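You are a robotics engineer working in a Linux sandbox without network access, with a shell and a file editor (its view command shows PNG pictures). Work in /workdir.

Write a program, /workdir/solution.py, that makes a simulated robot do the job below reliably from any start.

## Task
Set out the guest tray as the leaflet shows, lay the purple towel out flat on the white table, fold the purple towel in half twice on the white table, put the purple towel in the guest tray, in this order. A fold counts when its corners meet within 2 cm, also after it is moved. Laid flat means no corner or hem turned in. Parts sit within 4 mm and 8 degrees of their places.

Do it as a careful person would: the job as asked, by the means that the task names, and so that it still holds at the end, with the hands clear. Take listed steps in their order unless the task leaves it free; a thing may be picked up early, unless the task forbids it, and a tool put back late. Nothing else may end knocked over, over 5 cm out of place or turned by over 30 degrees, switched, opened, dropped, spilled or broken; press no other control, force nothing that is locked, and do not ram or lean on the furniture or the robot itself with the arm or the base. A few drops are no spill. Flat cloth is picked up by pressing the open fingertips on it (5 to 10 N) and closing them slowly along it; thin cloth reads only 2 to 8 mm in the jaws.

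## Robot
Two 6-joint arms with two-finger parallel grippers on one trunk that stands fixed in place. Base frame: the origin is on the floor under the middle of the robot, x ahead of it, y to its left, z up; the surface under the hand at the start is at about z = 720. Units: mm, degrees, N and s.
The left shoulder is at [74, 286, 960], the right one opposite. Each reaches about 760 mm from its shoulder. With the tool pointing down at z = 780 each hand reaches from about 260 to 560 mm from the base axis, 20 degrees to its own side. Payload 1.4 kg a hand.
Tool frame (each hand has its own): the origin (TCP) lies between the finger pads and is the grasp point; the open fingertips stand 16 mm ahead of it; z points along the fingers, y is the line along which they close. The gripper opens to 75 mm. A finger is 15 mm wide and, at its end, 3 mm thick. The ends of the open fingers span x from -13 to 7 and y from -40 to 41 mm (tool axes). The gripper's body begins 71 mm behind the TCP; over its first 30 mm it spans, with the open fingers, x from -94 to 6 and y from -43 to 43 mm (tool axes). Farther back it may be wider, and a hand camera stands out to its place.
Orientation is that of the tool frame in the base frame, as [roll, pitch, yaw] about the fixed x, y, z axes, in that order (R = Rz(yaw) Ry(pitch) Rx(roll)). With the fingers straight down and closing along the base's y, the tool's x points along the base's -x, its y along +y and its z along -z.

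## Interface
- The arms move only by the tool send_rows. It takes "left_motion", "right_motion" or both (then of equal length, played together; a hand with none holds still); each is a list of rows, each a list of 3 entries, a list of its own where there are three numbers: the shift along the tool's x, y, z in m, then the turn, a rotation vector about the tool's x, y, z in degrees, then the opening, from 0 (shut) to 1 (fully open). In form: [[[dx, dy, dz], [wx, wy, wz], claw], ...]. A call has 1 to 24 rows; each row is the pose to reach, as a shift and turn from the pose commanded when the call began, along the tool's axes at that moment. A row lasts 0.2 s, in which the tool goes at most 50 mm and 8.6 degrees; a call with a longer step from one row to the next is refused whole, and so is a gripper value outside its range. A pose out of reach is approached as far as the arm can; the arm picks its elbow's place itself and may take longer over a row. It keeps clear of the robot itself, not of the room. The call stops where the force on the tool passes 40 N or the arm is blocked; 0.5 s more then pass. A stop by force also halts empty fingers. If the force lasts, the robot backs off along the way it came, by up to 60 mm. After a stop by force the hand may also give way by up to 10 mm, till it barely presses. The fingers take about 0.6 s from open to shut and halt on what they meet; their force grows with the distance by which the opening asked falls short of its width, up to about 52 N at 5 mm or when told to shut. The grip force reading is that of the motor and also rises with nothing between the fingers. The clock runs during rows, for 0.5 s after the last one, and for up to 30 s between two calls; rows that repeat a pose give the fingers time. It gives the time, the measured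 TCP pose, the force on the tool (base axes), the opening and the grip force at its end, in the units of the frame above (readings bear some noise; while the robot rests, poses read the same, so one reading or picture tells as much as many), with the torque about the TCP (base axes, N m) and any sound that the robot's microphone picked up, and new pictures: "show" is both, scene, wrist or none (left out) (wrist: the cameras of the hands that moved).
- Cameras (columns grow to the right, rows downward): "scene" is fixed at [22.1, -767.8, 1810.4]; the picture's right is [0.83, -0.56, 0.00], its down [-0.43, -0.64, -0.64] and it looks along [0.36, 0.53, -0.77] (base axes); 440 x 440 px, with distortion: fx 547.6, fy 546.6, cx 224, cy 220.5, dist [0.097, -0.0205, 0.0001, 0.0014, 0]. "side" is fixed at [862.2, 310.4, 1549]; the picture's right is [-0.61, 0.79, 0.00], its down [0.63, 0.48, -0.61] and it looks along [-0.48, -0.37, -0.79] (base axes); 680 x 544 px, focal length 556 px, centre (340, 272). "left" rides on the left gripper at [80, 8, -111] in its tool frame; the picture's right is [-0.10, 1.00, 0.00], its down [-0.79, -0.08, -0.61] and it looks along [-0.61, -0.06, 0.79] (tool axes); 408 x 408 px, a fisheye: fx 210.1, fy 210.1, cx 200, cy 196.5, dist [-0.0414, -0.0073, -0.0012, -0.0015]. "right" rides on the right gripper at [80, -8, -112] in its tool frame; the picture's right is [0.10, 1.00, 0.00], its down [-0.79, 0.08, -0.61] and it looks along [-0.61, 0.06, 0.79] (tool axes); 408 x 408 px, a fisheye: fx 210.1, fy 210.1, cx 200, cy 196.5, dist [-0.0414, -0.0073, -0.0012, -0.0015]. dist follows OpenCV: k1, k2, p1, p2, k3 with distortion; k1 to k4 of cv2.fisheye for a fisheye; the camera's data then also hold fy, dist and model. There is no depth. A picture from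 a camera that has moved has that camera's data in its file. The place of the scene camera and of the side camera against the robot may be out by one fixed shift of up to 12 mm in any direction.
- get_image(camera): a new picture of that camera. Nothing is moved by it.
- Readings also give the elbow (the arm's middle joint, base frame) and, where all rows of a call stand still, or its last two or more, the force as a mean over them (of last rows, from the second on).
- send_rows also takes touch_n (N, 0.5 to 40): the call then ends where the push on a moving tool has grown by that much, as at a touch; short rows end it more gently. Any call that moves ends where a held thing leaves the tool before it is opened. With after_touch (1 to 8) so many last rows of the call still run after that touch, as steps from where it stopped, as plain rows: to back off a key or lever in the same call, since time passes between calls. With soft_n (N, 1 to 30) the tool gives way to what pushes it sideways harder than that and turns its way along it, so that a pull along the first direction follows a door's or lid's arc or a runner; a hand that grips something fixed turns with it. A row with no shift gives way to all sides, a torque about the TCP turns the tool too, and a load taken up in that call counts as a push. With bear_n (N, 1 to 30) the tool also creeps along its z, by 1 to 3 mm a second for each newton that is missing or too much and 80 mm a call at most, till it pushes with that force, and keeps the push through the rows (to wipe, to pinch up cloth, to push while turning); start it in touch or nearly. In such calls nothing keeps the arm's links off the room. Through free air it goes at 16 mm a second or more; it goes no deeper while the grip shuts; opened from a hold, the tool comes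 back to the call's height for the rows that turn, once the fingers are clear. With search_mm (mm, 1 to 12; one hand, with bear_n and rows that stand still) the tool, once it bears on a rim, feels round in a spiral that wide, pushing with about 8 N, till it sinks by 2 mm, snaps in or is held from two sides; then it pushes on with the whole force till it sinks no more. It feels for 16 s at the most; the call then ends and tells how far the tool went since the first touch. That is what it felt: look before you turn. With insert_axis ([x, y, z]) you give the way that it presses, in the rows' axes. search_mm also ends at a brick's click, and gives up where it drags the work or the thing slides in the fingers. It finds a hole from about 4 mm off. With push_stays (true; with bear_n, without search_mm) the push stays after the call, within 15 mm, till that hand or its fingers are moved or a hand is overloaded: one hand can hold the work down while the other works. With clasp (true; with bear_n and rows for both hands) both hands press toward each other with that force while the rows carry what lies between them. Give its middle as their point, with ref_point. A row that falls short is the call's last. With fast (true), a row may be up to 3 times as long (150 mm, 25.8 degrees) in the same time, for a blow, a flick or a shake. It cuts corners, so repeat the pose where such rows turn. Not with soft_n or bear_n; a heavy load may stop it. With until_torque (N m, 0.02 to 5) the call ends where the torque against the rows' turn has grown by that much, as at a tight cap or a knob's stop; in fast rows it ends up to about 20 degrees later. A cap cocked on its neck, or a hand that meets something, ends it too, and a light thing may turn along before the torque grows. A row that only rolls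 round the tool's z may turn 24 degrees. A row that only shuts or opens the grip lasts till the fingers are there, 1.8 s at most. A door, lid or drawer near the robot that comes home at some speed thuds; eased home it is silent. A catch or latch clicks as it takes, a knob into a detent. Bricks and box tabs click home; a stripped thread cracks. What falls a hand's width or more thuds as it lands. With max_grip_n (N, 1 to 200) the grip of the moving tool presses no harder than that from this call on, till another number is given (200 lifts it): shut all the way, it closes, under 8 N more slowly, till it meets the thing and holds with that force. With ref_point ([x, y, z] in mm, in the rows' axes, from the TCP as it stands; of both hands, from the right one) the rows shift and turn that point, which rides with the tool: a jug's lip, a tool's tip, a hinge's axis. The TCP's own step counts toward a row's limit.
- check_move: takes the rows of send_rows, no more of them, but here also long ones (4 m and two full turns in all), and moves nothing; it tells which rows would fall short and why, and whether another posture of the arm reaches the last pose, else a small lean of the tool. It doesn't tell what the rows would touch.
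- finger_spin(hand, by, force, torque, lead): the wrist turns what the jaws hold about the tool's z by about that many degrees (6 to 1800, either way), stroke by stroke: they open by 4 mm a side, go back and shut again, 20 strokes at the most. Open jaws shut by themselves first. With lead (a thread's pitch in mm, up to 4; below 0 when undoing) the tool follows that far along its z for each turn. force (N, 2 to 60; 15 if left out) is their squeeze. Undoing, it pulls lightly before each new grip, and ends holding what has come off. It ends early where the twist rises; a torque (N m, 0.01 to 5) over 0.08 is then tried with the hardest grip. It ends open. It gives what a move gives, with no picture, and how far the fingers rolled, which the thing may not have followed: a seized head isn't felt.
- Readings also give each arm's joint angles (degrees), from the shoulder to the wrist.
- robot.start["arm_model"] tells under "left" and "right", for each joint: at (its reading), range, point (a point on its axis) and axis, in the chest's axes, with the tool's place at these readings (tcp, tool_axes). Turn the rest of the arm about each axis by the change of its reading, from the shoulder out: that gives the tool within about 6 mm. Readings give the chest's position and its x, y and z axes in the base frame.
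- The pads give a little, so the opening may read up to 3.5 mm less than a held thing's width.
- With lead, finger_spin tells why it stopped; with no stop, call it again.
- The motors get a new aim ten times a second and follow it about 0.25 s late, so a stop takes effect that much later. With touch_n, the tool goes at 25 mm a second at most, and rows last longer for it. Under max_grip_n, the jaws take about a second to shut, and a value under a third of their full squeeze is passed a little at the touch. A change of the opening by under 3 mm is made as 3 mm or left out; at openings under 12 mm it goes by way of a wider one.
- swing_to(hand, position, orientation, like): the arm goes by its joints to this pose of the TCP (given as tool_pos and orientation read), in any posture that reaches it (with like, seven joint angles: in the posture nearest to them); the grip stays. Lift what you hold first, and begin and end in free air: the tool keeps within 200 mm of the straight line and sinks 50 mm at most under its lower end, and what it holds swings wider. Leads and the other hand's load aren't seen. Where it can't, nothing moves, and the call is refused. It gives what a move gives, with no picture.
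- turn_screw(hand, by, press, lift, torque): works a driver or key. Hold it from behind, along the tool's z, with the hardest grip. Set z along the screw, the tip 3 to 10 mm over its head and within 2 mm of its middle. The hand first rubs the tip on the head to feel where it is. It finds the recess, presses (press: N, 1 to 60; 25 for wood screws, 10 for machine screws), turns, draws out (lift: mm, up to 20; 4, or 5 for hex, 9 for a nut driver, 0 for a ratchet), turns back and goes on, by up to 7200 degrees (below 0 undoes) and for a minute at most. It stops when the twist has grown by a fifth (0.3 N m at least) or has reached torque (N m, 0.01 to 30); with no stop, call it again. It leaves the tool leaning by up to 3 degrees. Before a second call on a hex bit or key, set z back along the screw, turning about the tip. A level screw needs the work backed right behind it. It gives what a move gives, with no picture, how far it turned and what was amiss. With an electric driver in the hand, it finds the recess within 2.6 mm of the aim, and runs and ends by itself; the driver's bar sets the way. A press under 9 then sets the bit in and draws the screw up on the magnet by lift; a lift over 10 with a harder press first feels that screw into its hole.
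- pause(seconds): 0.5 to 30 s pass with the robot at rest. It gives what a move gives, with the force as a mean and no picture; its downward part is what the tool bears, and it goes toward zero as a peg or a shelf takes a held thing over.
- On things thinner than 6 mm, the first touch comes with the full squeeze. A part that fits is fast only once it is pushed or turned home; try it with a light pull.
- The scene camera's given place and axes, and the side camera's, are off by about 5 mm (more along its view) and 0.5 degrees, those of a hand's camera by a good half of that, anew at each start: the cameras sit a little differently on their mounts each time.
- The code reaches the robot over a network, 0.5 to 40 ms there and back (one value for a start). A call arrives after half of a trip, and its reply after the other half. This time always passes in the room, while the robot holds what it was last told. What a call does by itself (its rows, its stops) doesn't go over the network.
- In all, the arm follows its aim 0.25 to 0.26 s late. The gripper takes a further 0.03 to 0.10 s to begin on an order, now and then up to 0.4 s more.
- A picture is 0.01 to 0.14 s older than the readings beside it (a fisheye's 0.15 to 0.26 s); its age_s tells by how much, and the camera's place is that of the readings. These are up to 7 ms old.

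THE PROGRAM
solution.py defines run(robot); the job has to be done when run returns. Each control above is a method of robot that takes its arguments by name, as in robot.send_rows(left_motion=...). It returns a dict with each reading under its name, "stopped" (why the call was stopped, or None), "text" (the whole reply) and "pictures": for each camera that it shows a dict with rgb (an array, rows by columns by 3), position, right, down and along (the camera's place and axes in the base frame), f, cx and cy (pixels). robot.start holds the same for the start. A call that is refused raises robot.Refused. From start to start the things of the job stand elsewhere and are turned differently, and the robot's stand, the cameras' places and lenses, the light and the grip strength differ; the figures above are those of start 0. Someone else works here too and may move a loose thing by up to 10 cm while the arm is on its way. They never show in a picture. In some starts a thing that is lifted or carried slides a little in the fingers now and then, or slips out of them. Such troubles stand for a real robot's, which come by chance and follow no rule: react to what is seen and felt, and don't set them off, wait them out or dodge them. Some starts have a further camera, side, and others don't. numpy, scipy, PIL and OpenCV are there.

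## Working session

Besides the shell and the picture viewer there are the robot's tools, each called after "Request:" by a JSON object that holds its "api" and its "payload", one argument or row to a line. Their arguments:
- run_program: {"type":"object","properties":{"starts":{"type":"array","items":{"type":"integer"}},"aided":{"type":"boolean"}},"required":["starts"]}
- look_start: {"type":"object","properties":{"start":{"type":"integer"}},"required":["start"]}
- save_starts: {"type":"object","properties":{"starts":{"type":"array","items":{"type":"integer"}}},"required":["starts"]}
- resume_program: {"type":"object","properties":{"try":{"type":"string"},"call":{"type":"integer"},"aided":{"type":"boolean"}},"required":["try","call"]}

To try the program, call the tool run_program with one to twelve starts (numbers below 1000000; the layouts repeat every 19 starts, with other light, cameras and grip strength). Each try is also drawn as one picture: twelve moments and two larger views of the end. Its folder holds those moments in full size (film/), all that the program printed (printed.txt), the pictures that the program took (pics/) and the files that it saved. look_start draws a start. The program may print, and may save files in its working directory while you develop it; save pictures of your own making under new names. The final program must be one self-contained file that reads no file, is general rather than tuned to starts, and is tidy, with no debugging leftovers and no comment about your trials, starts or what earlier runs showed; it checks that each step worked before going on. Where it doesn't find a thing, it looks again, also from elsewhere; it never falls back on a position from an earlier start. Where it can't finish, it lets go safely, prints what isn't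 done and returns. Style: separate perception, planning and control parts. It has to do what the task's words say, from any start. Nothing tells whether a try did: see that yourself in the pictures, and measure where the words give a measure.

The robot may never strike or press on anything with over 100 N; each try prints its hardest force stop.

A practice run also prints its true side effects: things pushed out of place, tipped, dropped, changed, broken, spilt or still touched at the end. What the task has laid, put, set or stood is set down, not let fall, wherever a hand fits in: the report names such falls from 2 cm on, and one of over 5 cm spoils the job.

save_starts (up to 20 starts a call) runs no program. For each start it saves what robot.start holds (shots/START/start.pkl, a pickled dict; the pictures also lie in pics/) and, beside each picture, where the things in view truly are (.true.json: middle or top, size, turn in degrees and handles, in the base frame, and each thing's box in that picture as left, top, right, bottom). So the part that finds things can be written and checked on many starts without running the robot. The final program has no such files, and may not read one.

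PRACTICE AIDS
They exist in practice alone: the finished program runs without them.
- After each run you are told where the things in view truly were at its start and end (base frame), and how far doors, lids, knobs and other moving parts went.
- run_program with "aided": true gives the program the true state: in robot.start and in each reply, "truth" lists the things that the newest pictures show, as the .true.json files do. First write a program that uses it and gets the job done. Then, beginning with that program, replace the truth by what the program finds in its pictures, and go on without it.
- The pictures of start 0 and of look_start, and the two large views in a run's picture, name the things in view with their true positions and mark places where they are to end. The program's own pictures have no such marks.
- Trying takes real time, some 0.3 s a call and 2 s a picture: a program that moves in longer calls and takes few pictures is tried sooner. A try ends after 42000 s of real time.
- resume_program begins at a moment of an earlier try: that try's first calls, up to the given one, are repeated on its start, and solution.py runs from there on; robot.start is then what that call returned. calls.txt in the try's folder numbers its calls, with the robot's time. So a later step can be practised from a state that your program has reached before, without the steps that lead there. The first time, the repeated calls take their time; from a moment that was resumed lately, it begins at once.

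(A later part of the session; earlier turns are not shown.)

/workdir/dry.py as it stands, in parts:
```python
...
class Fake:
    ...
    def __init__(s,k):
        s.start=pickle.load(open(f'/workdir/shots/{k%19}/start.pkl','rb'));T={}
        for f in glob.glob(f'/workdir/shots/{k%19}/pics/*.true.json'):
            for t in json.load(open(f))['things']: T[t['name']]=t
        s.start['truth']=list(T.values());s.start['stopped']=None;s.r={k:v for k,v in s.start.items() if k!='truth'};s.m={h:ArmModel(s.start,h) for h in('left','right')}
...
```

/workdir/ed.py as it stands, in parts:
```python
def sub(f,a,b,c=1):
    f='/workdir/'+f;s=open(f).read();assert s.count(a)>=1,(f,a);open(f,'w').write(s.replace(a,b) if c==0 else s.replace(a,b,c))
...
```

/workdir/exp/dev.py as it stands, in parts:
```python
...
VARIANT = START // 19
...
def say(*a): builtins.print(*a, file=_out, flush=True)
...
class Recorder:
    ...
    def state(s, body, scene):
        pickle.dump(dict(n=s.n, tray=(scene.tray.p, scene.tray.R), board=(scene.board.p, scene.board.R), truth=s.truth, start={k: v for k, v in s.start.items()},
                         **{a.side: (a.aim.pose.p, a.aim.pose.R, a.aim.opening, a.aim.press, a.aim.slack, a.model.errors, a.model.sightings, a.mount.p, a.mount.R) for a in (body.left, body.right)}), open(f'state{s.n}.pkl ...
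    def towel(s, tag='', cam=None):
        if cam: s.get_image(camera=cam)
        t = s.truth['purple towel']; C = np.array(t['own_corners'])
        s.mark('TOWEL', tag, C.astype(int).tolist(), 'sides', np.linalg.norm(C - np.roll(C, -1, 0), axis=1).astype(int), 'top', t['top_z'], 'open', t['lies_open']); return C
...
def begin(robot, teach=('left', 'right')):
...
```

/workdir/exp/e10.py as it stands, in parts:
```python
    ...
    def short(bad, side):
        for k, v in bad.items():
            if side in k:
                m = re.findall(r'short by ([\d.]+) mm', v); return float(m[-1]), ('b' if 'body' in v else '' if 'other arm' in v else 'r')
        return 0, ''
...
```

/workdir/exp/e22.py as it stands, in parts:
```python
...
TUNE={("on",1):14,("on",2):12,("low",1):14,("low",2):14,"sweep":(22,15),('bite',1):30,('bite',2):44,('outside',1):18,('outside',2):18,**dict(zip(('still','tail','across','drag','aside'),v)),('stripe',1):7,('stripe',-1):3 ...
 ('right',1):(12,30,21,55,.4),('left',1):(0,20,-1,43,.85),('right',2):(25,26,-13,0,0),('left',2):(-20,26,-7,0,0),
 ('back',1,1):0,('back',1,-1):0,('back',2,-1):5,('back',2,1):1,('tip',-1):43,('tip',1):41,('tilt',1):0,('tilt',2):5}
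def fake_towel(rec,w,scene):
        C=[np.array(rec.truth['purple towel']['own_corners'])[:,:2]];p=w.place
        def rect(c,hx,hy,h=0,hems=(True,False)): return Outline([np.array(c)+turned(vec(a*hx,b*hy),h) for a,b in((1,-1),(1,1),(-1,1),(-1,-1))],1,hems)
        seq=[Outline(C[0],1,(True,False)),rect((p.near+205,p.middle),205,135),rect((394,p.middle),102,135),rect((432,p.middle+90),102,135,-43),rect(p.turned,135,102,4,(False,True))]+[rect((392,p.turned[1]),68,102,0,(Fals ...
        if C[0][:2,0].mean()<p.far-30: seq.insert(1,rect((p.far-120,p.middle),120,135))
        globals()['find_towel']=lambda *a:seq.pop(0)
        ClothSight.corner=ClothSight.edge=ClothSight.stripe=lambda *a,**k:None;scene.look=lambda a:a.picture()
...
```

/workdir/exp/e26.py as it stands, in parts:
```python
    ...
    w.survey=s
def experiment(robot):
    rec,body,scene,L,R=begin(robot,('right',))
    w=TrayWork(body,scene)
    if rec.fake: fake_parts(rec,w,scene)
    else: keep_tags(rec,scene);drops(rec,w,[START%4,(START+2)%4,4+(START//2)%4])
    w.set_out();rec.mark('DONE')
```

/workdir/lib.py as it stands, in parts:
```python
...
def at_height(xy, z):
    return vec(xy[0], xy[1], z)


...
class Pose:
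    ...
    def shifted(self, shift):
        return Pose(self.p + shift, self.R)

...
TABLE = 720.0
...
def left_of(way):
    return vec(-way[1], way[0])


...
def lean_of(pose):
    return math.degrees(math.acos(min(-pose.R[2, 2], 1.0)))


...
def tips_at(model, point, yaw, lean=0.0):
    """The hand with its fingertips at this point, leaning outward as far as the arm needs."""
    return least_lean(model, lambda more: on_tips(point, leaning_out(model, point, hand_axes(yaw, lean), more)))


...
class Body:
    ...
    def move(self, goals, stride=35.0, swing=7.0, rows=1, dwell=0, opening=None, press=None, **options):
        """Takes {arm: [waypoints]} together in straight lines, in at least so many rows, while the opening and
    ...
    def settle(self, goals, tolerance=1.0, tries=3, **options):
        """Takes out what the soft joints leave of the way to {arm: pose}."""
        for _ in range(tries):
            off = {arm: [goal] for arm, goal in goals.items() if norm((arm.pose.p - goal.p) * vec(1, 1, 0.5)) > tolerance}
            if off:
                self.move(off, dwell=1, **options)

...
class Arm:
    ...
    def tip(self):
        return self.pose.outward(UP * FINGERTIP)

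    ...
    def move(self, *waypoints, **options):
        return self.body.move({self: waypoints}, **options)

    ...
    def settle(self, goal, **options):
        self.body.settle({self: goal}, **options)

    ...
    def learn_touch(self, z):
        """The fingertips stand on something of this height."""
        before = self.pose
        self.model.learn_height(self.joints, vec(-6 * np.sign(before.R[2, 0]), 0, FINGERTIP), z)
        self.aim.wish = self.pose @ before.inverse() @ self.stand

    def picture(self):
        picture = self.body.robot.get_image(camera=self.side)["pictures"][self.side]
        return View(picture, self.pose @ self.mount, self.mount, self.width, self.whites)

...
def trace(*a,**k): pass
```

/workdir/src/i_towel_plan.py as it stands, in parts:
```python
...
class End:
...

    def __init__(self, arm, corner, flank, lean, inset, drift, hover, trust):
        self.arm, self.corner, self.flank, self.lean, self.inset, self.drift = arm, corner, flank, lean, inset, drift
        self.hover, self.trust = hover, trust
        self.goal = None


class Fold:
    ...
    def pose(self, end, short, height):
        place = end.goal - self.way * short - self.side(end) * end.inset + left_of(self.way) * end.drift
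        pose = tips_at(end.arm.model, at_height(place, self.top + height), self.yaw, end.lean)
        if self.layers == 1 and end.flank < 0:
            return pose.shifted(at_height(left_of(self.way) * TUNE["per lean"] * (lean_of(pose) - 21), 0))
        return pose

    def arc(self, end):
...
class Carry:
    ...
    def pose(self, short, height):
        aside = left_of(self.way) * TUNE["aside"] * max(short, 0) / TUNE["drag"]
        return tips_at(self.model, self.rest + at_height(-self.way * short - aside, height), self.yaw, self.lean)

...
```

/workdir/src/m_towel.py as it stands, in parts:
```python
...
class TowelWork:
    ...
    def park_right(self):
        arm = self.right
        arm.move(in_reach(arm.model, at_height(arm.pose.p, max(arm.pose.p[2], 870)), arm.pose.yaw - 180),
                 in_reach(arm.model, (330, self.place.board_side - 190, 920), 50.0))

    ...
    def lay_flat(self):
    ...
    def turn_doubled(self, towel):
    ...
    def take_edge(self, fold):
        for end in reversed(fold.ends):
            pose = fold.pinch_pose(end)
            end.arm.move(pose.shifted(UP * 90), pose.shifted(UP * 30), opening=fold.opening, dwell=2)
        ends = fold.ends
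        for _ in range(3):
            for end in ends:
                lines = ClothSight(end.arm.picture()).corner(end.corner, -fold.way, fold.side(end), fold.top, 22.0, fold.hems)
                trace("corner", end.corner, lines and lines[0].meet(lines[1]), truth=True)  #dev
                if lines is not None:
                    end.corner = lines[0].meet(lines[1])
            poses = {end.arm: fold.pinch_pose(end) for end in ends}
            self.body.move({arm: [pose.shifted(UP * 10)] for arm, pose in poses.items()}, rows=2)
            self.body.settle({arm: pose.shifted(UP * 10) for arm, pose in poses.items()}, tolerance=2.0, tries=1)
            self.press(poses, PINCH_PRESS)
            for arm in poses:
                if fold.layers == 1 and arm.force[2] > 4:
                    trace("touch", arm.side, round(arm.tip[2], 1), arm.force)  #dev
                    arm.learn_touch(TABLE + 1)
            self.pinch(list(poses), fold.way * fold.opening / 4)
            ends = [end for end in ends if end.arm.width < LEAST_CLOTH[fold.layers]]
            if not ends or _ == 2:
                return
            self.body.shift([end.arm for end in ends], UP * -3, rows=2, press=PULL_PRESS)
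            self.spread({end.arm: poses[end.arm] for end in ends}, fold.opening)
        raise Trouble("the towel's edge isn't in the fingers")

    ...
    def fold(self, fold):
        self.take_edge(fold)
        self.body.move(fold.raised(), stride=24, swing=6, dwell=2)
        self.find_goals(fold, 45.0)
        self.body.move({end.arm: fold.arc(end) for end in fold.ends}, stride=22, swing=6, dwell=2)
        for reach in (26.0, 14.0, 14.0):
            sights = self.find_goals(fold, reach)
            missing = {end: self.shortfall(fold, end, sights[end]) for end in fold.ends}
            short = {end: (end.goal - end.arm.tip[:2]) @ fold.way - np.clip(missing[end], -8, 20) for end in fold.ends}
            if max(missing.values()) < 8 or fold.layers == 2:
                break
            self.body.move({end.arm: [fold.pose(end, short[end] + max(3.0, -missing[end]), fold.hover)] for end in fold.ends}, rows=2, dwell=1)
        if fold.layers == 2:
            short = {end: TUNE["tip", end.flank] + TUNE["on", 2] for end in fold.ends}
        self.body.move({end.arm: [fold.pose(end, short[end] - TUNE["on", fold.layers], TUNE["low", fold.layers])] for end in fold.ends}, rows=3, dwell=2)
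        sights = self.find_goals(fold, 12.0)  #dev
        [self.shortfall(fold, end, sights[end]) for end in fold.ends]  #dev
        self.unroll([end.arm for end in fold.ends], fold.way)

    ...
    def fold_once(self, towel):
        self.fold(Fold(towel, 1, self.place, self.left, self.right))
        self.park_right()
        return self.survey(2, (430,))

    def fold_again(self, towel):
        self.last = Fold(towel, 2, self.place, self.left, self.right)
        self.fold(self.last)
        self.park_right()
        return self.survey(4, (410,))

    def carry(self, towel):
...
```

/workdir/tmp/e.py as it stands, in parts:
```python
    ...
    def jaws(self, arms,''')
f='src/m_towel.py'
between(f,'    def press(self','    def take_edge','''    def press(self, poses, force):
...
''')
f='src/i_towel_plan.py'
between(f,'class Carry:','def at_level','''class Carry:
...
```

```bash
cd /workdir && cat src/i0_part_plan.py src/f_towel.py
```

```text
# =============================================================================
# Planning: the parts
# =============================================================================

MOST_LEAN = 62.0


def hand_points(opening):
    """Points over the fingers, the gripper's body and its camera, in the tool frame."""
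    points = []
    for z in np.arange(FINGERTIP, -66.0, -6.0):
        back = min(np.interp(-z, -FINGER_Z, FINGER_BACK_X), -12.0)
        thick = max(np.interp(-z, -FINGER_Z, FINGER_OUTER_Y), 3.0)
        points += [(x, side * (opening / 2 + y), z) for x in np.linspace(back, FINGER_FRONT_X - 2, 3 + int(-back / 14))
                   for y in (0, thick) for side in (1, -1)]
    points += [(x, y, -71) for x in np.linspace(-94, 10, 8) for y in np.linspace(-50, 50, 7)]
    points += [(x, y, -94) for x in np.linspace(30, 105, 6) for y in np.linspace(-30, 30, 5)]
    points += [(-94, y, z) for y in np.linspace(-45, 45, 5) for z in np.arange(-91, -200, -20)]
    points += [(x, y, -160) for x in (-40, 20, 105) for y in (-50, 0, 50)]
    return np.array(points, float)


def part_points(shape):
    return np.vstack([shape.contour(z, step=30.0) for z in np.linspace(0, shape.height, 4)])


def clear_of_trunk(hand):
    """How far the gripper keeps in front of the robot's trunk, with room to turn."""
    points = hand.outward([(x, y, z) for x in (-94, 105) for y in (-42, 42) for z in (-90, -200)])
    return np.maximum(points[:, 0] - 178, np.abs(points[:, 1]) - 470).min()


def clear_of_pedestal(hand):
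    """How far the gripper keeps off the block that the trunk stands on."""
    x, y, z = hand.outward([(x, y, z) for x in (-76, 8) for y in (-59, 59) for z in (-71, -110)]
                           + [(x, 0, z) for x in (50, 85) for z in (-105, -140)] + [(0, -40, 10), (0, 40, 10)]).T
    return np.max([x - 170, np.abs(y) - 470, z - 875], axis=0).min()


def swing_of(model, hand):
    """The hand's yaw, counted through the middle of the range of its wrist."""
    outward = heading(hand.p - model.base)
    return outward + wrap(heading(hand.R[:, 1]) - 90 - outward)


def way_between(model, start, goal):
    """Poses from start to goal that turn the hand the way that its wrist can, and keep it clear of the trunk."""
    swing = swing_of(model, goal) - swing_of(model, start)
    unswung = Pose(goal.p, turn(UP * -swing) @ goal.R)
    count = 1 + int(max(abs(swing) / 20, norm(start.step_to(unswung)[3:]) / 20, norm(goal.p - start.p) / 60))
    poses = [start.blend(unswung, k / count).nudged(np.r_[0, 0, 0, UP * swing * k / count]) for k in range(1, count)]
    return [pose.shifted(vec(max(-clear_of_trunk(pose), 0), 0, 0)) for pose in poses] + [goal]


class Surroundings:
    """What the right hand and its load have to keep clear of."""

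    def __init__(self, scene, parts):
        self.board, self.tray = scene.board, scene.tray
        self.things = standing_solids(scene.tray, parts)
        self.solids = self.things + [
            (scene.board.shifted(UP * (TABLE - 100)), Solid(BOARD_HALF + 500, 0.0, 100.0)),
            (scene.board.shifted(UP * TABLE), Solid(BOARD_HALF, 0.0, BOARD - TABLE)),
            (scene.tray.shifted(UP * BOARD), Solid(TRAY_HALF, 0.0, TRAY_FLOOR - BOARD))]
        self.solids += [(scene.tray @ on_floor(ring, z=TRAY_FLOOR), Solid((radius, radius), radius, 14.0))
                        for ring, radius in [(ring, 19.4) for ring in BOTTLE_RINGS] + [(JAR_RING, 28.2)]]
        self.solids.append((scene.tray @ on_floor(DISH_FRAME, z=TRAY_FLOOR), Solid(DISH_FRAME_HALF, 0.0, 4.0)))

    def distance(self, points):
        return min(solid.distance(pose.inward(points)).min() for pose, solid in self.solids)

    def gap(self, points):
        """The least distance of these points from the things, and from the leaflet that leans behind the board."""
        x, _, z = self.board.inward(points).T
        return min((BOARD_HALF[0] + 15 + 0.5 * np.maximum(z - TABLE, 70) - x).min(), self.distance(points))

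    def way_over(self, model, points, start, goal, margin):
        """Poses that take these points on the hand up, across at the least height that clears all, and down."""
        way = [at_level(pose, 0.0) for pose in [start] + way_between(model, start, goal)]
        swept = np.vstack([a.blend(b, share).outward(points) for a, b in zip(way, way[1:]) for share in np.linspace(0, 1, 6)])
        z = min(start.p[2], goal.p[2])
        while z < 930 and self.distance(swept + UP * z) < margin:
            z += 5
        across = [at_level(pose, z) for pose in way]
        return [at_level(start, max(z, start.p[2]))] + across[1:-1] + [at_level(goal, max(z, goal.p[2])), goal]

    def free_spots(self, part):
        """Places away from where it is now where a part can be set aside, the roomiest first."""
        def crowding(spot):
            room = min(solid.distance(pose.inward(spot.p + UP * 12)) for pose, solid in self.things)
            return abs(spot.p[0] - 380) / 20 - min(room, 100.0) + max(100 - norm(spot.p - part.pose.p), 0) * upright

        upright = tilt_of(part.pose) < 40
        spots = [self.board @ on_floor((x, y), z=BOARD) for x in range(-90, 130, 20) for y in range(-200, -110, 20)]
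        spots += [self.tray @ on_floor((x, y), z=TRAY_FLOOR) for x in range(-70, 90, 35) for y in (35, 70)]
        if part.hue is not None:
            spots += [self.board @ on_floor((x, -305), z=TABLE) for x in range(-70, 90, 35)]
        return sorted(spots, key=crowding)[:9:3]

    def lying_spots(self, part, shoulder):
        """Poses to lay a toppled part down in, its top toward the shoulder: from there the hand can stand it up."""
        lying = Pose(vec(-part.shape.height / 2, 0, part.shape.half[0]), turn([0, 90, 0]))
        spots = [Pose(spot.p) @ on_floor((0, 0), heading(shoulder - spot.p) + askew) @ lying
                 for spot in self.free_spots(part)[:2] for askew in (0, 35, -35, 70, -70)]
        return [spot for spot in spots if tilt_of(part.pose) > 40 and norm(spot.R[:, 2] - part.pose.R[:, 2]) + norm(spot.p - part.pose.p) / 100 > 0.5]


@dataclass
class Grasp:
    """How the hand takes a part, in the part's frame, how wide it is there, with which opening, and where the part is to be set."""

    grip: Pose
    width: float
    opening: float
    target: Pose


def handling_cost(model, hand, gap):
    """What speaks against a pose of the hand that leaves this gap; infinite if it is ruled out."""
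    if gap < 1.5 or clear_of_pedestal(hand) < -10 or lean_of(hand) > MOST_LEAN:
        return math.inf
    room = min(model.room(hand), model.room(hand.shifted(UP * 80)))
    if room < 3:
        return math.inf
    askew = abs(swing_of(model, hand) - heading(hand.p - model.base))
    return 60 / (gap + 0.5) + 25 / room + askew / 60 + lean_of(hand) / 8 + max(8 - clear_of_pedestal(hand), 0) / 2


def spins(part, target, held, model, others):
    """(cost, pose) of the ways to turn a part that is held like this when it is set on the target, the best first."""
    points, choices = hand_points(release_opening(part)), []
    for spin in np.arange(0.0, 360.0, 15.0 if part.shape.round else 180.0):
        pose = target @ on_floor((0, 0), spin)
        hand = pose @ held.inverse()
        if abs(hand.R[2, 1]) < 0.25:
            choices.append((handling_cost(model, hand, min(others.gap(hand.outward(points)), 14.0)), pose))
    return sorted((choice for choice in choices if choice[0] < math.inf), key=lambda choice: choice[0])


def release_opening(part):
    return min(part.shape.grip_width + 13.0, FULL_OPENING)


def grips(part, crosswise):
    """(grip, width) of the ways to take a part; with `crosswise` also those that won't do at its seat.

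    A hold is a point so far up from the shape's grip that lies so far ahead of the TCP.
    """
    shape, tilt = part.shape, tilt_of(part.pose)
    leans = (0, 8, -8, 16, -16, 24, -24, 32) if tilt < 12 else (0, 15, -15, 30, -30, 45, -45, 60, -60, 75, -75, 90, -90, 105, -105)
    if shape.height < 50:
        holds = [(-9, 9)]
    else:
        holds = [(0, 0)] if tilt < 40 else [(0, 0), (0, 9), (-16, 9), (14, 9), (-32, 11), (0, 13)]
    for lean in leans:
        for up, back in holds:
            for yaw in np.arange(0.0, 360.0, 15.0) if shape.round else (90.0, -90.0):
                for end in (0.0, 180.0) if shape is DISH else (0.0,):
                    grip = Pose(shape.grip + UP * up, hand_axes(yaw, lean)) @ Pose(UP * -back)
                    yield on_floor((0, 0), end) @ grip, shape.grip_width
        if crosswise and shape is SOAP:
            yield from [(Pose(shape.grip, hand_axes(yaw, lean)), 2 * shape.half[1]) for yaw in (0.0, 180.0)]


def plan_grasps(part, target, model, others, crosswise):
    """The grasps that leave room both where the part is and at the target, the roomiest first."""
    shape, choices, at_target = part.shape, [], {}
    for grip, width in grips(part, crosswise):
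        hand = part.pose @ grip
        kind = tuple(np.round(np.r_[grip.R[2], grip.p[2]], 2)) if shape.round else len(at_target)
        if abs(hand.R[2, 1]) > 0.2 or lean_of(hand) > MOST_LEAN or at_target.get(kind) == []:
            continue
        openings = [opening + width - shape.grip_width for opening in shape.openings]
        gaps = [min(others.gap(hand.outward(hand_points(opening))), (opening - width) / 2) for opening in openings]
        shut = others.gap(hand.outward(hand_points(width))) if max(gaps) > 1.5 else 0.0
        cost = handling_cost(model, hand, min(max(gaps), 2 * shut))
        if cost < math.inf and kind not in at_target:
            at_target[kind] = spins(part, target, grip.inverse(), model, others)
        if cost < math.inf and at_target[kind]:
            choices.append((cost + at_target[kind][0][0], Grasp(grip, width, openings[int(np.argmax(gaps))], at_target[kind][0][1])))
    return [grasp for _, grasp in sorted(choices, key=lambda choice: choice[0])]


# =============================================================================
# Perception: the towel
# =============================================================================

CLOTH_RIM = 2.5
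HEM_BAND = 7.5


def left_of(way):
    return vec(-way[1], way[0])


class Line:
    """A line on the table through `point`; `normal` points off the cloth."""

    def __init__(self, point, normal):
        self.point, self.normal = np.array(point[:2], float), unit(normal)

    def beyond(self, point):
        return float((point[:2] - self.point) @ self.normal)

    def moved(self, distance):
        return Line(self.point + self.normal * distance, self.normal)

    def foot(self, point):
        return point[:2] - self.normal * self.beyond(point)

    def meet(self, other):
        return np.linalg.solve([self.normal, other.normal], [self.normal @ self.point, other.normal @ other.point])


class ClothSight:
    """What a few pictures show of the purple cloth, asked for by places in the world."""

    def __init__(self, *views):
        self.views = views
        self.layers = []
        for view in views:
            purple = np.clip(view.saturation / 0.3 - 0.5, 0, 1) * view.coloured(268, 27, 0.0, 25)
            self.layers.append(np.dstack([purple, view.unknown()]).astype(np.float32))

    def purple(self, places, z):
        """From 0 to 1 at each place, as the nearest camera that sees it has it; nan where none does."""
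        points = np.concatenate([places, np.full(places.shape[:-1] + (1,), z)], axis=-1)
        result, nearest = np.full(places.shape[:-1], np.nan), np.full(places.shape[:-1], np.inf)
        for view, layers in zip(self.views, self.layers):
            values = sample(layers, view.project(points))
            distance = np.linalg.norm(points - view.camera.p, axis=-1)
            better = (values[..., 1] < 0.1) & (distance < nearest)
            result[better], nearest[better] = values[..., 0][better], distance[better]
        return result

    def border(self, middle, normal, length, z, reach=20.0, outermost=False):
        """The line near `middle` where the purple ends toward `normal`; None if it isn't seen."""
        along, offsets = np.arange(-length / 2, length / 2 + 1, 3.0), np.arange(-reach - 10, reach + 4, 0.5)
        side = left_of(normal)
        profiles = self.purple(middle + along[:, None, None] * side + offsets[None, :, None] * normal, z)
        found = []
        for place, profile in zip(along, profiles):
            ends = [k for k in np.flatnonzero((profile[:-1] > 0.5) & (profile[1:] <= 0.5))
                    if 20 <= k < len(offsets) - 6 and (profile[k - 20:k] > 0.5).all() and (profile[k + 1:k + 6] <= 0.5).all()]
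            if ends:
                found.append((place, offsets[ends].max() if outermost else min(offsets[ends], key=abs)))
        if len(found) < 5:
            return None
        places, shifts = np.array(found).T
        weights = (np.abs(shifts - np.median(shifts)) < 4 + 0.1 * length) * 1.0
        design = np.c_[np.ones(len(places)), places]
        for scale in (6.0, 3.0, 2.0, 2.0):
            shift, slope = np.linalg.solve(design.T @ (design * weights[:, None]) + np.diag([1e-6, 150.0]),
                                           design.T @ (weights * shifts))
            weights = 1 / (1 + ((shifts - shift - slope * places) / scale) ** 2) ** 2
        if weights.sum() < 3.5:
            return None
        return Line(middle + normal * (shift + 0.25), normal - slope * side)

    def edge(self, middle, normal, length, z, reach=20.0, hem=False):
        """An outer edge of the cloth. At a hem a white band lies beyond the purple."""
        line = self.border(middle, normal, length, z, reach, outermost=not hem)
        return line and line.moved(HEM_BAND if hem else -CLOTH_RIM)

    def stripe(self, middle, normal, length, z, reach=28.0):
        near = self.border(middle - normal * STRIPE_WIDTH / 2, normal, length, z, reach)
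        far = near and self.border(near.point + near.normal * STRIPE_WIDTH, -near.normal, length, z, 7.0)
        return far and Line((near.point + far.point) / 2, near.normal - far.normal)

    def corner(self, guess, way, side, z, reach, hems):
        """The edges that face `way` and `side` and meet near the guess; None unless both are seen."""
        lines = [Line(guess, way), Line(guess, side)]
        for search in (reach, 8.0):
            for k in (1, 0):
                own, other = lines[k], lines[1 - k]
                middle = own.foot(own.meet(other) - other.normal * 45)
                lines[k] = self.edge(middle, own.normal, 66.0, z, search, hems[k])
                if lines[k] is None:
                    return None
        return lines


class Outline:
    """The towel as it lies: its corners far right, far left, near left and near right, and the area it covers.

    `hems` tells whether the stripes run along its far edge, and whether along its right one.
    """

    def __init__(self, corners, area, hems):
        self.corners, self.area, self.hems = np.array(corners), area, hems
        self.far_right, self.far_left, self.near_left, self.near_right = self.corners
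        self.middle = self.corners.mean(axis=0)
        self.ahead = unit(self.far_right + self.far_left - self.near_left - self.near_right)
        self.left = left_of(self.ahead)
        self.half = vec(self.ahead @ (self.far_right + self.far_left - 2 * self.middle),
                        self.left @ (self.far_left + self.near_left - 2 * self.middle)) / 2
        self.lengths = vec(norm(self.far_right - self.near_right), norm(self.far_left - self.near_left))
        self.widths = vec(norm(self.near_left - self.near_right), norm(self.far_left - self.far_right))


def find_towel(sight, z, near_corner, far_corner):
    """The outline of the largest piece of purple cloth between these bounds; None unless it is seen well."""
    cell = 2.0
    places = np.stack(np.meshgrid(*[np.arange(low, high, cell) for low, high in zip(near_corner, far_corner)],
                                  indexing="ij"), axis=-1)
    purple = sight.purple(places, z)
    cloth = cv2.morphologyEx((purple > 0.5).astype(np.uint8), cv2.MORPH_OPEN, np.ones((3, 3)))
    cloth = ndimage.binary_fill_holes(cv2.morphologyEx(cloth, cv2.MORPH_CLOSE, np.ones((11, 11)), borderValue=0))
    labels, count = ndimage.label(cloth)
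    if count == 0:
        return None
    cloth = labels == 1 + np.argmax(np.bincount(labels.ravel())[1:])
    around = ndimage.binary_dilation(cloth, iterations=3) & ~cloth
    if cloth.sum() * cell ** 2 < 12000 or np.isnan(purple[around]).mean() > 0.25:
        return None
    slopes = np.array(np.gradient(cv2.GaussianBlur(np.nan_to_num(purple, nan=1.0), (0, 0), 1.5)))
    across_stripes = np.sum((slopes[0] + 1j * slopes[1])[ndimage.binary_erosion(cloth, iterations=6)] ** 2)
    grain = np.angle(across_stripes, deg=True) / 2
    ahead, hems = direction(wrap(grain, 90.0)), (abs(grain) < 45, abs(grain) >= 45)
    points, corners = places[cloth], []
    for end, flank in ((1, -1), (1, 1), (-1, 1), (-1, -1)):
        way, side = ahead * end, left_of(ahead) * flank
        rough = points[np.argmax(points @ (way + side))]
        lines = sight.corner(rough, way, side, z, 14.0, hems)
        fine = rough if lines is None else lines[0].meet(lines[1])
        corners.append(fine if norm(fine - rough) < 14 else rough)
    return Outline(corners, cloth.sum() * cell ** 2, hems)
```

```bash
cd /workdir && cat t45.py t55.py; ls runs | tail -20
```

```text
import sys,re,glob,numpy as np
def f(D): return str(np.round(D).astype(int).tolist()).replace(' ','').replace('],[','|').replace('[[','[').replace(']]',']')
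rows=[];show=sys.argv[2].split(',') if len(sys.argv)>2 else ['FOLD2','AGAIN','END']
for fn in glob.glob(f'runs/{sys.argv[1]}_start*/out.txt'):
    o=[];M=False;W=[]
    for l in open(fn):
        if l.startswith('variant'): o+=[l[8:].split('yb')[0].replace(' ',''),fn.split('start')[1][:-8].rjust(2)];M=l.startswith('variant (1,')
        if 'CRASH' in l: o.append(l[-70:].strip())
        if ' pinched ' in l: W.append('/'.join(re.findall(r'\] (\S+) \|',l)))
        m=re.search(r'TOWEL (\w+) (\[\[.*?\]\])',l)
        if not m: continue
        C=np.array(eval(m[2]),float);top=re.search(r'top (\d+)',l)[1]
        if m[1]=='FOLD1':
            v=(C[1]-C[0])[:2];v/=np.linalg.norm(v);A=np.array([[v[1],-v[0],0],[v[0],v[1],0],[0,0,1]]).T
            o.append('w'+','.join(W)+' 1:'+f(np.array([C[2]-C[1],C[3]-C[0]])@A));W=[]
        elif m[1] in show:
            order=[0,3,2,1] if M else [1,2,3,0];D=C[order]-C[order[0]]
            D=np.c_[-D[:,0],-D[:,1],D[:,2]] if m[1]=='END' else np.c_[D[:,1]*(1 if M else -1),D[:,0],D[:,2]]
            H=np.linalg.norm(D[:,None,:2]-D[None,:,:2],axis=2)
            o.append(('w'+','.join(W)+' ')*bool(W)+m[1][0]+f(D[1:])+f'={H.max():.0f}');W=[]
    rows.append(' '.join(o))
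print('(u hemward, v outward, z) bottom to top');print(*sorted(rows),sep='\n')
import sys,re,glob,numpy as np
np.set_printoptions(precision=2,suppress=True,linewidth=200)
D=[]
for run in sys.argv[1:]:
  for fn in sorted(glob.glob(f'runs/{run}_start*/out.txt')):
    T=open(fn).read();L=T[T.index('TOWEL FLAT'):T.index('TOWEL FOLD1')+200].split('\n')
    C1=np.array(eval(re.search(r'TOWEL FOLD1 (\[\[.*?\]\])',T)[1]),float);v=(C1[1]-C1[0])[:2];v/=np.linalg.norm(v);u=np.array([v[1],-v[0]])
    tr=[np.array(eval(re.search(r'TRUE (\[\[.*?\]\])',l)[1]),float) for l in L if ' goal ' in l and 'TRUE' in l]
    sh=[list(map(float,re.search(r'tip (\S+) (\S+) (\S+) w (\S+)',l).groups())) for l in L if ' short ' in l and ' tip ' in l][-2:]
    pr=[np.array(eval(x)) for x in re.findall(r'(\[\d+,-?\d+,\d+\]) \[',[l for l in L if ' pressed ' in l][0])]
    pi=[np.array(eval(x)) for x in re.findall(r'(\[\d+,-?\d+,\d+\]) \[',[l for l in L if ' pinched ' in l][-1])]
    C0=np.array(eval(re.search(r'TOWEL FLAT (\[\[.*?\]\])',T)[1]),float)
    if len(pi)<2: continue
    H=tr[-1];yb=float(re.search(r'yb (\S+)',T)[1])
    D.append([int(run)*100+int(fn.split('start')[1][:-8])%19,yb,pr[0][2]-721,pi[0][2]-721,pi[0][1]-pr[0][1],pi[0][0]-pr[0][0],pi[0][1]-C0[3,1],pi[0][0]-C0[3,0],sh[0][2]-720,sh[0][1],sh[0][3]*10,H[3,2]-720,(H[3]-H[0])[:2]@u,(H[3]-H[0])[:2]@v,(C1[3]-C1[0])[:2]@v,(C1[3]-C1[0])[:2]@u,C1[3,2]-720,H[2,2]-720,-(H[2]-H[1])[:2]@v,-(C1[2]-C1[1])[:2]@v,(C1[0]-H[0])[:2]@v,(C1[1]-H[1])[:2]@v])
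D=np.array(D);N='id yb zR zP slideY slideX insetT biteT tipz tipv w heldz heldu heldv freev freeu freez Lheldz Lheldv Lfree mv0 mv1'.split();o=np.argsort(D[:,14]-D[:,9])
for n,c in zip(N,D[o].T): print(n.ljust(7),' '.join(f'{x:4.0f}' for x in c),' r=%.2f'%np.corrcoef(c,(D[:,14]-D[:,9])[o])[0,1])
028_start5
028_start6
028_start7
028_start8
029_start0
029_start1
029_start2
029_start3
029_start4
029_start5
030_start0
030_start1
030_start10
030_start12
030_start14
030_start15
030_start18
030_start4
030_start6
030_start8
```

```bash
cd /workdir && python t55.py 024 025 | grep -E "^(id|yb|zR|tipz|tipv|freev|freeu|Lfree|insetT)"; python t45.py 024 FOLD2; python t45.py 025 FOLD2,END
```

```text
id      2500 2506 2409 2404 2504 2510 2508 2402 2503 2400 2407 2403 2410 2413 2505 2406 2509 2408 2507 2405 2502 2416 2513 2516  r=0.10
yb        51    1  101    1    1  -49    1    1  -99   51  101  -99  -49    1  -49    1  101    1  101  -49    1  101    1  101  r=0.21
zR         3    3    1    3    1    4   -1    2    4    2    0    4    2   -1    2    0    2   -1    1    0   -1   -4   -3   -4  r=-0.76
insetT    38   33   37   36   33   31   31   37   34   42   27   37   32   31   32   39   33   31   34   31   33   28   30   28  r=-0.49
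tipz      25   25   22   29   19   14   23   23   25   27   20   19   24   19   19   19   30   16   20   24   26   21   19   21  r=-0.17
tipv      55   55   61   56   52   48   51   56   53   58   61   51   54   50   53   50   64   53   61   51   53   55   51   58  r=0.01
freev      9   11   20   15   11    8   11   17   14   20   23   14   18   16   19   16   31   20   31   23   26   28   26   39  r=0.85
freeu     -3   -5    2   -1   -7   -7   -6   -2   -6    2   -1   -7   -5   -7   -3   -7    3   -7    2   -1    2   -1    1   -1  r=0.36
Lfree      4    2   12    5    4    3    7    1    5    3    3    2    9    3    6    5    7    3    1    7    7    3    7    4  r=0.06
(u hemward, v outward, z) bottom to top
(-1,150)  0 w3.8/6.1 1:[-3,-3,8|2,20,12] w8.1/10.1 F[-3,-1,6|-14,4,12|-20,-6,31]=21
(-1,150)  3 w4.7/4.0 1:[-4,-2,8|-7,14,13] w8.4/9.0 F[-3,0,6|-11,0,12|-8,-11,30]=14
(-1,150)  6 w3.7/2.9 1:[-3,-5,7|-7,16,10] w8.6/8.8 F[-1,-5,6|-11,5,13|-3,-11,25]=18
(-1,150)  9 w4.0/3.1 1:[3,-12,5|2,20,13] w7.6/9.7 F[-1,-6,6|-11,0,13|-19,5,28]=21
(-1,165)  4 w7.0/2.9 1:[-6,-5,6|-1,15,12] w4.2/8.7,6.5 F[-6,-3,6|-21,10,10|-13,-14,29]=25
(-1,165)  7 w6.2/2.7 1:[-2,-3,6|-1,23,13] w8.6/8.6 F[-2,0,6|-13,-2,13|-14,4,27]=15
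(-1,165) 10 w3.9/3.4 1:[-2,-9,6|-5,18,10] w6.8/4.4,6.8 F[-3,-8,6|-18,-1,13|-14,-3,24]=18
(-1,165) 13 w6.5/3.8 1:[-1,-3,6|-7,16,12] w7.7/8.4 F[-3,1,6|-9,-1,12|-8,2,25]=9
(-1,165) 16 w4.1/2.7 1:[-2,-3,8|-1,28,12] w8.6/8.3 F[-3,1,7|-13,-5,13|-11,-5,24]=14
(-1,180)  2 w4.0/3.1 1:[-2,-1,6|-2,17,12] w7.0/7.0 F[-2,3,5|-8,6,14|-13,9,21]=16
(-1,180)  5 w6.1/2.9 1:[0,-7,6|-1,23,12] w5.8/7.0 F[-1,-4,6|1,-5,12|-1,-4,24]=5
(-1,180)  8 w6.5/5.4 1:[1,-3,6|-7,20,12] w7.1/11.9 F[0,-1,6|-7,0,13|-1,-2,24]=7
(u hemward, v outward, z) bottom to top
(-1,0,30,0,160,0)  5 w3.8/7.5 1:[5,-6,11|-3,19,11] w8.1/6.4 F[4,-7,6|3,-13,12|2,-11,24]=13 w17.1 E[-10,16,6|-12,10,12|-14,12,22]=19 w18.3 E[-10,15,6|-6,5,12|-3,-2,22]=18 w18.6 E[-12,14,6|-5,4,12|0,-7,22]=24
(-1,0,30,0,160,0) 13 w3.8/6.7 1:[2,-7,5|1,26,11] w8.2/8.4 F[1,-3,5|12,-13,10|12,-12,22]=18 w15.6 E[-21,19,5|-18,16,11|-19,23,20]=30 w16.6 E[-24,22,5|-19,16,12|-17,20,19]=33 w18.0 E[-25,25,4|-20,17,12|-21,20,23]=35
(-1,34,10,0,160,25)  6 w5.5/2.9 1:[-1,-2,8|-5,11,12] w5.7/5.5 F[-3,3,6|6,7,10|11,-12,26]=21 w15.6 E[-16,23,4|-10,29,9|1,4,24]=31 w12.8,11.2,8.6 E[-17,19,0|-7,61,0|1,45,12]=61 w6.6,7.7,3.5 E[-14,24,1|-15,72,0|24,60,13]=74
(-1,34,10,0,160,25) 16 w7.7/3.8 1:[2,-4,16|-1,39,12] w8.1/7.4 F[5,-2,5|12,-11,11|13,-11,23]=17 w16.0 E[6,19,2|14,8,10|16,7,18]=20 w13.1,12.2,9.5 E[-23,37,0|8,25,21|6,27,34]=44 w5.9,6.1,5.8 E[-32,41,0|21,44,10|19,52,27]=55
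(-1,34,20,0,150,0)  0 w7.2/6.1 1:[0,-4,6|-3,9,13] w6.4/7.5 F[-1,-1,6|4,7,11|9,-13,24]=21 w16.8 E[0,9,5|3,13,11|7,-5,22]=18 w16.5 E[-10,16,5|-7,23,10|-2,7,21]=24 w15.9 E[14,17,11|12,27,14|13,11,32]=30
(-1,34,20,0,150,0) 10 w3.9/2.9 1:[-1,-3,6|-7,8,12] w7.5/6.0 F[-2,-1,6|1,4,12|2,-15,29]=19 w17.4 E[3,25,12|0,32,17|2,17,31]=32 w16.9 E[-10,25,3|-9,32,8|-12,24,22]=33 w16.1 E[-3,21,-2|-1,27,3|-10,25,16]=27
(-1,34,20,0,160,25)  3 w4.0/3.7 1:[1,-5,7|-6,14,11] w5.9/4.7,8.7 F[-1,-3,6|-1,-1,12|5,-12,23]=13 w15.5 E[-15,10,7|-12,10,18|-15,-4,25]=18 w15.2 E[-9,8,10|-13,11,20|-14,-2,25]=17 w12.7,8.4,8.7 E[-8,75,1|7,102,23|0,98,26]=102
(-1,34,20,0,160,25)  8 w4.1/6.1 1:[5,-7,5|-6,11,11] w7.5/7.5 F[3,-3,5|6,3,11|13,-15,23]=20 w16.3 E[-9,10,5|-9,17,11|3,-1,18]=22 w16.3 E[-9,10,5|-6,14,11|7,-5,17]=23 w15.3 E[-6,7,4|-2,8,19|10,-9,18]=23
(-1,34,20,0,170,0)  2 w4.1/5.9 1:[10,-7,11|2,26,11] w8.5/7.4 F[10,-4,5|16,-14,11|14,-13,27]=21 w14.4,16.6 E[-3,10,6|-1,8,11|7,4,21]=12 w14.6 E[-6,12,5|-5,15,11|7,5,20]=16 w13.8,11.0,9.8 E[53,53,1|50,60,4|54,52,14]=78
(-1,34,20,0,170,0)  7 w6.6/2.7 1:[0,-1,6|2,31,12] w8.6/6.6 F[0,3,5|9,-3,12|12,-3,21]=13 w15.2 E[-14,16,3|-10,13,12|-13,17,20]=21 w14.4,12.1,8.6 E[-10,18,0|13,10,20|6,29,24]=30 w7.0,4.3,7.4 E[-8,23,0|-35,25,5|21,38,9]=57
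(-1,34,30,-6,160,0)  4 w6.7/6.1 1:[4,-4,4|-7,11,12] w7.8/8.0 F[5,-1,5|5,0,11|12,-14,30]=18 w16.0 E[-6,11,4|-6,13,10|6,-1,17]=18 w16.9 E[-11,17,5|-12,20,10|-1,3,16]=23 w15.4 E[-14,21,3|-13,25,10|-2,9,14]=28
(-1,34,30,-6,160,0)  9 w4.2/2.7 1:[2,-7,5|3,31,12] w8.2/8.6 F[3,-4,6|15,-17,9|11,-11,27]=23 w16.0 E[-5,9,6|7,-9,9|6,1,24]=22 w16.2 E[-6,17,5|8,-9,9|3,0,24]=30 w12.8,8.8,6.3 E[-35,29,-1|20,70,11|5,88,30]=88
```

```bash
cd /workdir && cat ed.py && python - <<'E'
from ed import *
f='src/i_towel_plan.py'
sub(f,"def __init__(self, arm, corner, flank, lean, inset, drift, hover, trust):","def __init__(self, arm, corner, flank, lean, inset, drift, hover, trust, onward):")
sub(f,"self.hover, self.trust = hover, trust\n","self.hover, self.trust, self.onward = hover, trust, onward\n")
sub(f,'''        pose = tips_at(end.arm.model, at_height(place, self.top + height), self.yaw, end.lean)
        if self.layers == 1 and end.flank < 0:
            return pose.shifted(at_height(left_of(self.way) * TUNE["per lean"] * (lean_of(pose) - 21), 0))
        return pose
''','''        return tips_at(end.arm.model, at_height(place, self.top + height), self.yaw, end.lean)
''')
f='src/m_towel.py'
sub(f,'''                    arm.learn_touch(TABLE + 1)
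''','''                    if arm is self.right:
                        fold.ends[0].drift += TUNE["per height"] * np.clip(arm.tip[2] - TABLE - 1.8, -4, 4)
                    arm.learn_touch(TABLE + 1)
''')
sub(f,'''            short = {end: TUNE["tip", end.flank] + TUNE["on", 2] for end in fold.ends}
        self.body.move({end.arm: [fold.pose(end, short[end] - TUNE["on", fold.layers], TUNE["low", fold.layers])] for end in fold.ends}, rows=3, dwell=2)
''','''            short = {end: TUNE["tip", end.flank] + end.onward for end in fold.ends}
        lows = {end.arm: fold.pose(end, short[end] - end.onward, 14.0) for end in fold.ends}
        self.body.move({arm: [pose] for arm, pose in lows.items()}, rows=3, dwell=2)
        trace("low", *[(arm.pose.p - pose.p) for arm, pose in lows.items()])  #dev
        self.body.settle(lows, tolerance=2.0, tries=1)
        trace("low", *[(arm.pose.p - pose.p) for arm, pose in lows.items()])  #dev
''')
E
cat > exp/e27.py <<'E'
exec(open('/dev/null').read()) if False else None
E
python - <<'E'
a=open('/workdir/exp/e26.py').read().replace('def experiment(robot)','def parts_experiment(robot)')
b=open('/workdir/exp/e22.py').read()
ft=b[b.index('def fake_towel'):b.index('def experiment')]
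tune='''TUNE={"sweep":(22,15),('bite',1):30,('bite',2):44,('outside',1):18,('outside',2):18,'still':34,'tail':25,'across':0,'drag':163,'aside':0,('stripe',1):7,('stripe',-1):3,'per height':1.5,
 ('right',1):(12,30,29,55,.4,16.5),('left',1):(0,20,-6,43,.85,19),('right',2):(25,26,-12,0,0,12),('left',2):(-20,26,-7,0,0,12),
 ('back',1,1):0,('back',1,-1):0,('back',2,-1):5,('back',2,1):1,('tip',-1):41,('tip',1):41,('tilt',1):0,('tilt',2):5}
'''
ex='''def towel_experiment(robot):
    rec,body,scene,L,R=begin(robot)
    w=TowelWork(body,scene)
    if rec.fake: fake_towel(rec,w,scene)
    say('variant',(-1,),'yb',w.place.board_side)
    w.park_right()
    t=w.lay_flat();rec.towel('FLAT')
    t=w.fold_once(t);rec.towel('FOLD1')
    t=w.turn_doubled(t);rec.towel('TURNED')
    t=w.fold_again(t);rec.towel('FOLD2');rec.state(body,scene)
    c=w.carry(t);L.picture();rec.towel('END')
    L.move(c.pose(30,150),dwell=2);L.picture()
def experiment(robot): (towel_experiment if VARIANT else parts_experiment)(robot)
'''
open('/workdir/exp/e27.py','w').write(a+tune+ft+ex)
E
python build.py exp/e27.py && cat dsum.sh && (timeout 550 python dry.py 0 > tmp/d0.txt 2>&1 & timeout 550 python dry.py 21 > tmp/d1.txt 2>&1; wait); tail -5 tmp/d0.txt | cut -c1-200; tail -5 tmp/d1.txt | cut -c1-200
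```

```text
def sub(f,a,b,c=1):
    f='/workdir/'+f;s=open(f).read();assert s.count(a)>=1,(f,a);open(f,'w').write(s.replace(a,b) if c==0 else s.replace(a,b,c))
def between(f,a,b,new):
    f='/workdir/'+f;s=open(f).read();i=s.index(a);j=s.index(b,i) if b else len(s);open(f,'w').write(s[:i]+new+s[j:])
grep -a "=====\|plan\|LIMIT\|CRASH\|TROUBLE\|DONE" $1 | sed -E 's/^#[0-9]+ t=[0-9]+ w=[0-9]+ plan (....)[a-z ]* hand (-?[0-9]+) ([0-9]+) ([0-9]+)\.[0-9] to \[.*,([0-9]+)\]/\1 \2,\3,\4,\5/' | cut -c1-120 | tr '\n' '|' | sed 's/=====/\n/g' | cut -c1-420
#197 t=214 w=22 down -3.0 [-10,-3] [0,0,-1]
#198 t=215 w=22 down -4.5 [-10,-3] [0,0,-1]
#199 t=216 w=22 open 63.5 | err [190,94,51] seat [-191,-94,-56] tilt 0
#203 t=222 w=22 check 100 100 | err [190,94,51] seat [-191,-94,-56] tilt 0
#207 t=228 w=22 DONE
#124 t=180 w=3 pressed [360,-85,711] [1,0,0] |
#125 t=181 w=3 pressed [359,-84,688] [1,0,0] |
#126 t=182 w=3 pressed [360,-85,665] [1,0,0] |
#127 t=184 w=3 spread [396,-84,665] [1,0,0] |
#130 t=186 w=3 TOWEL END [[618, 57, 727], [711, 312, 723], [489, 411, 725], [426, 160, 723]] sides [271 243 258 217] top 763.0 open 0.54
```

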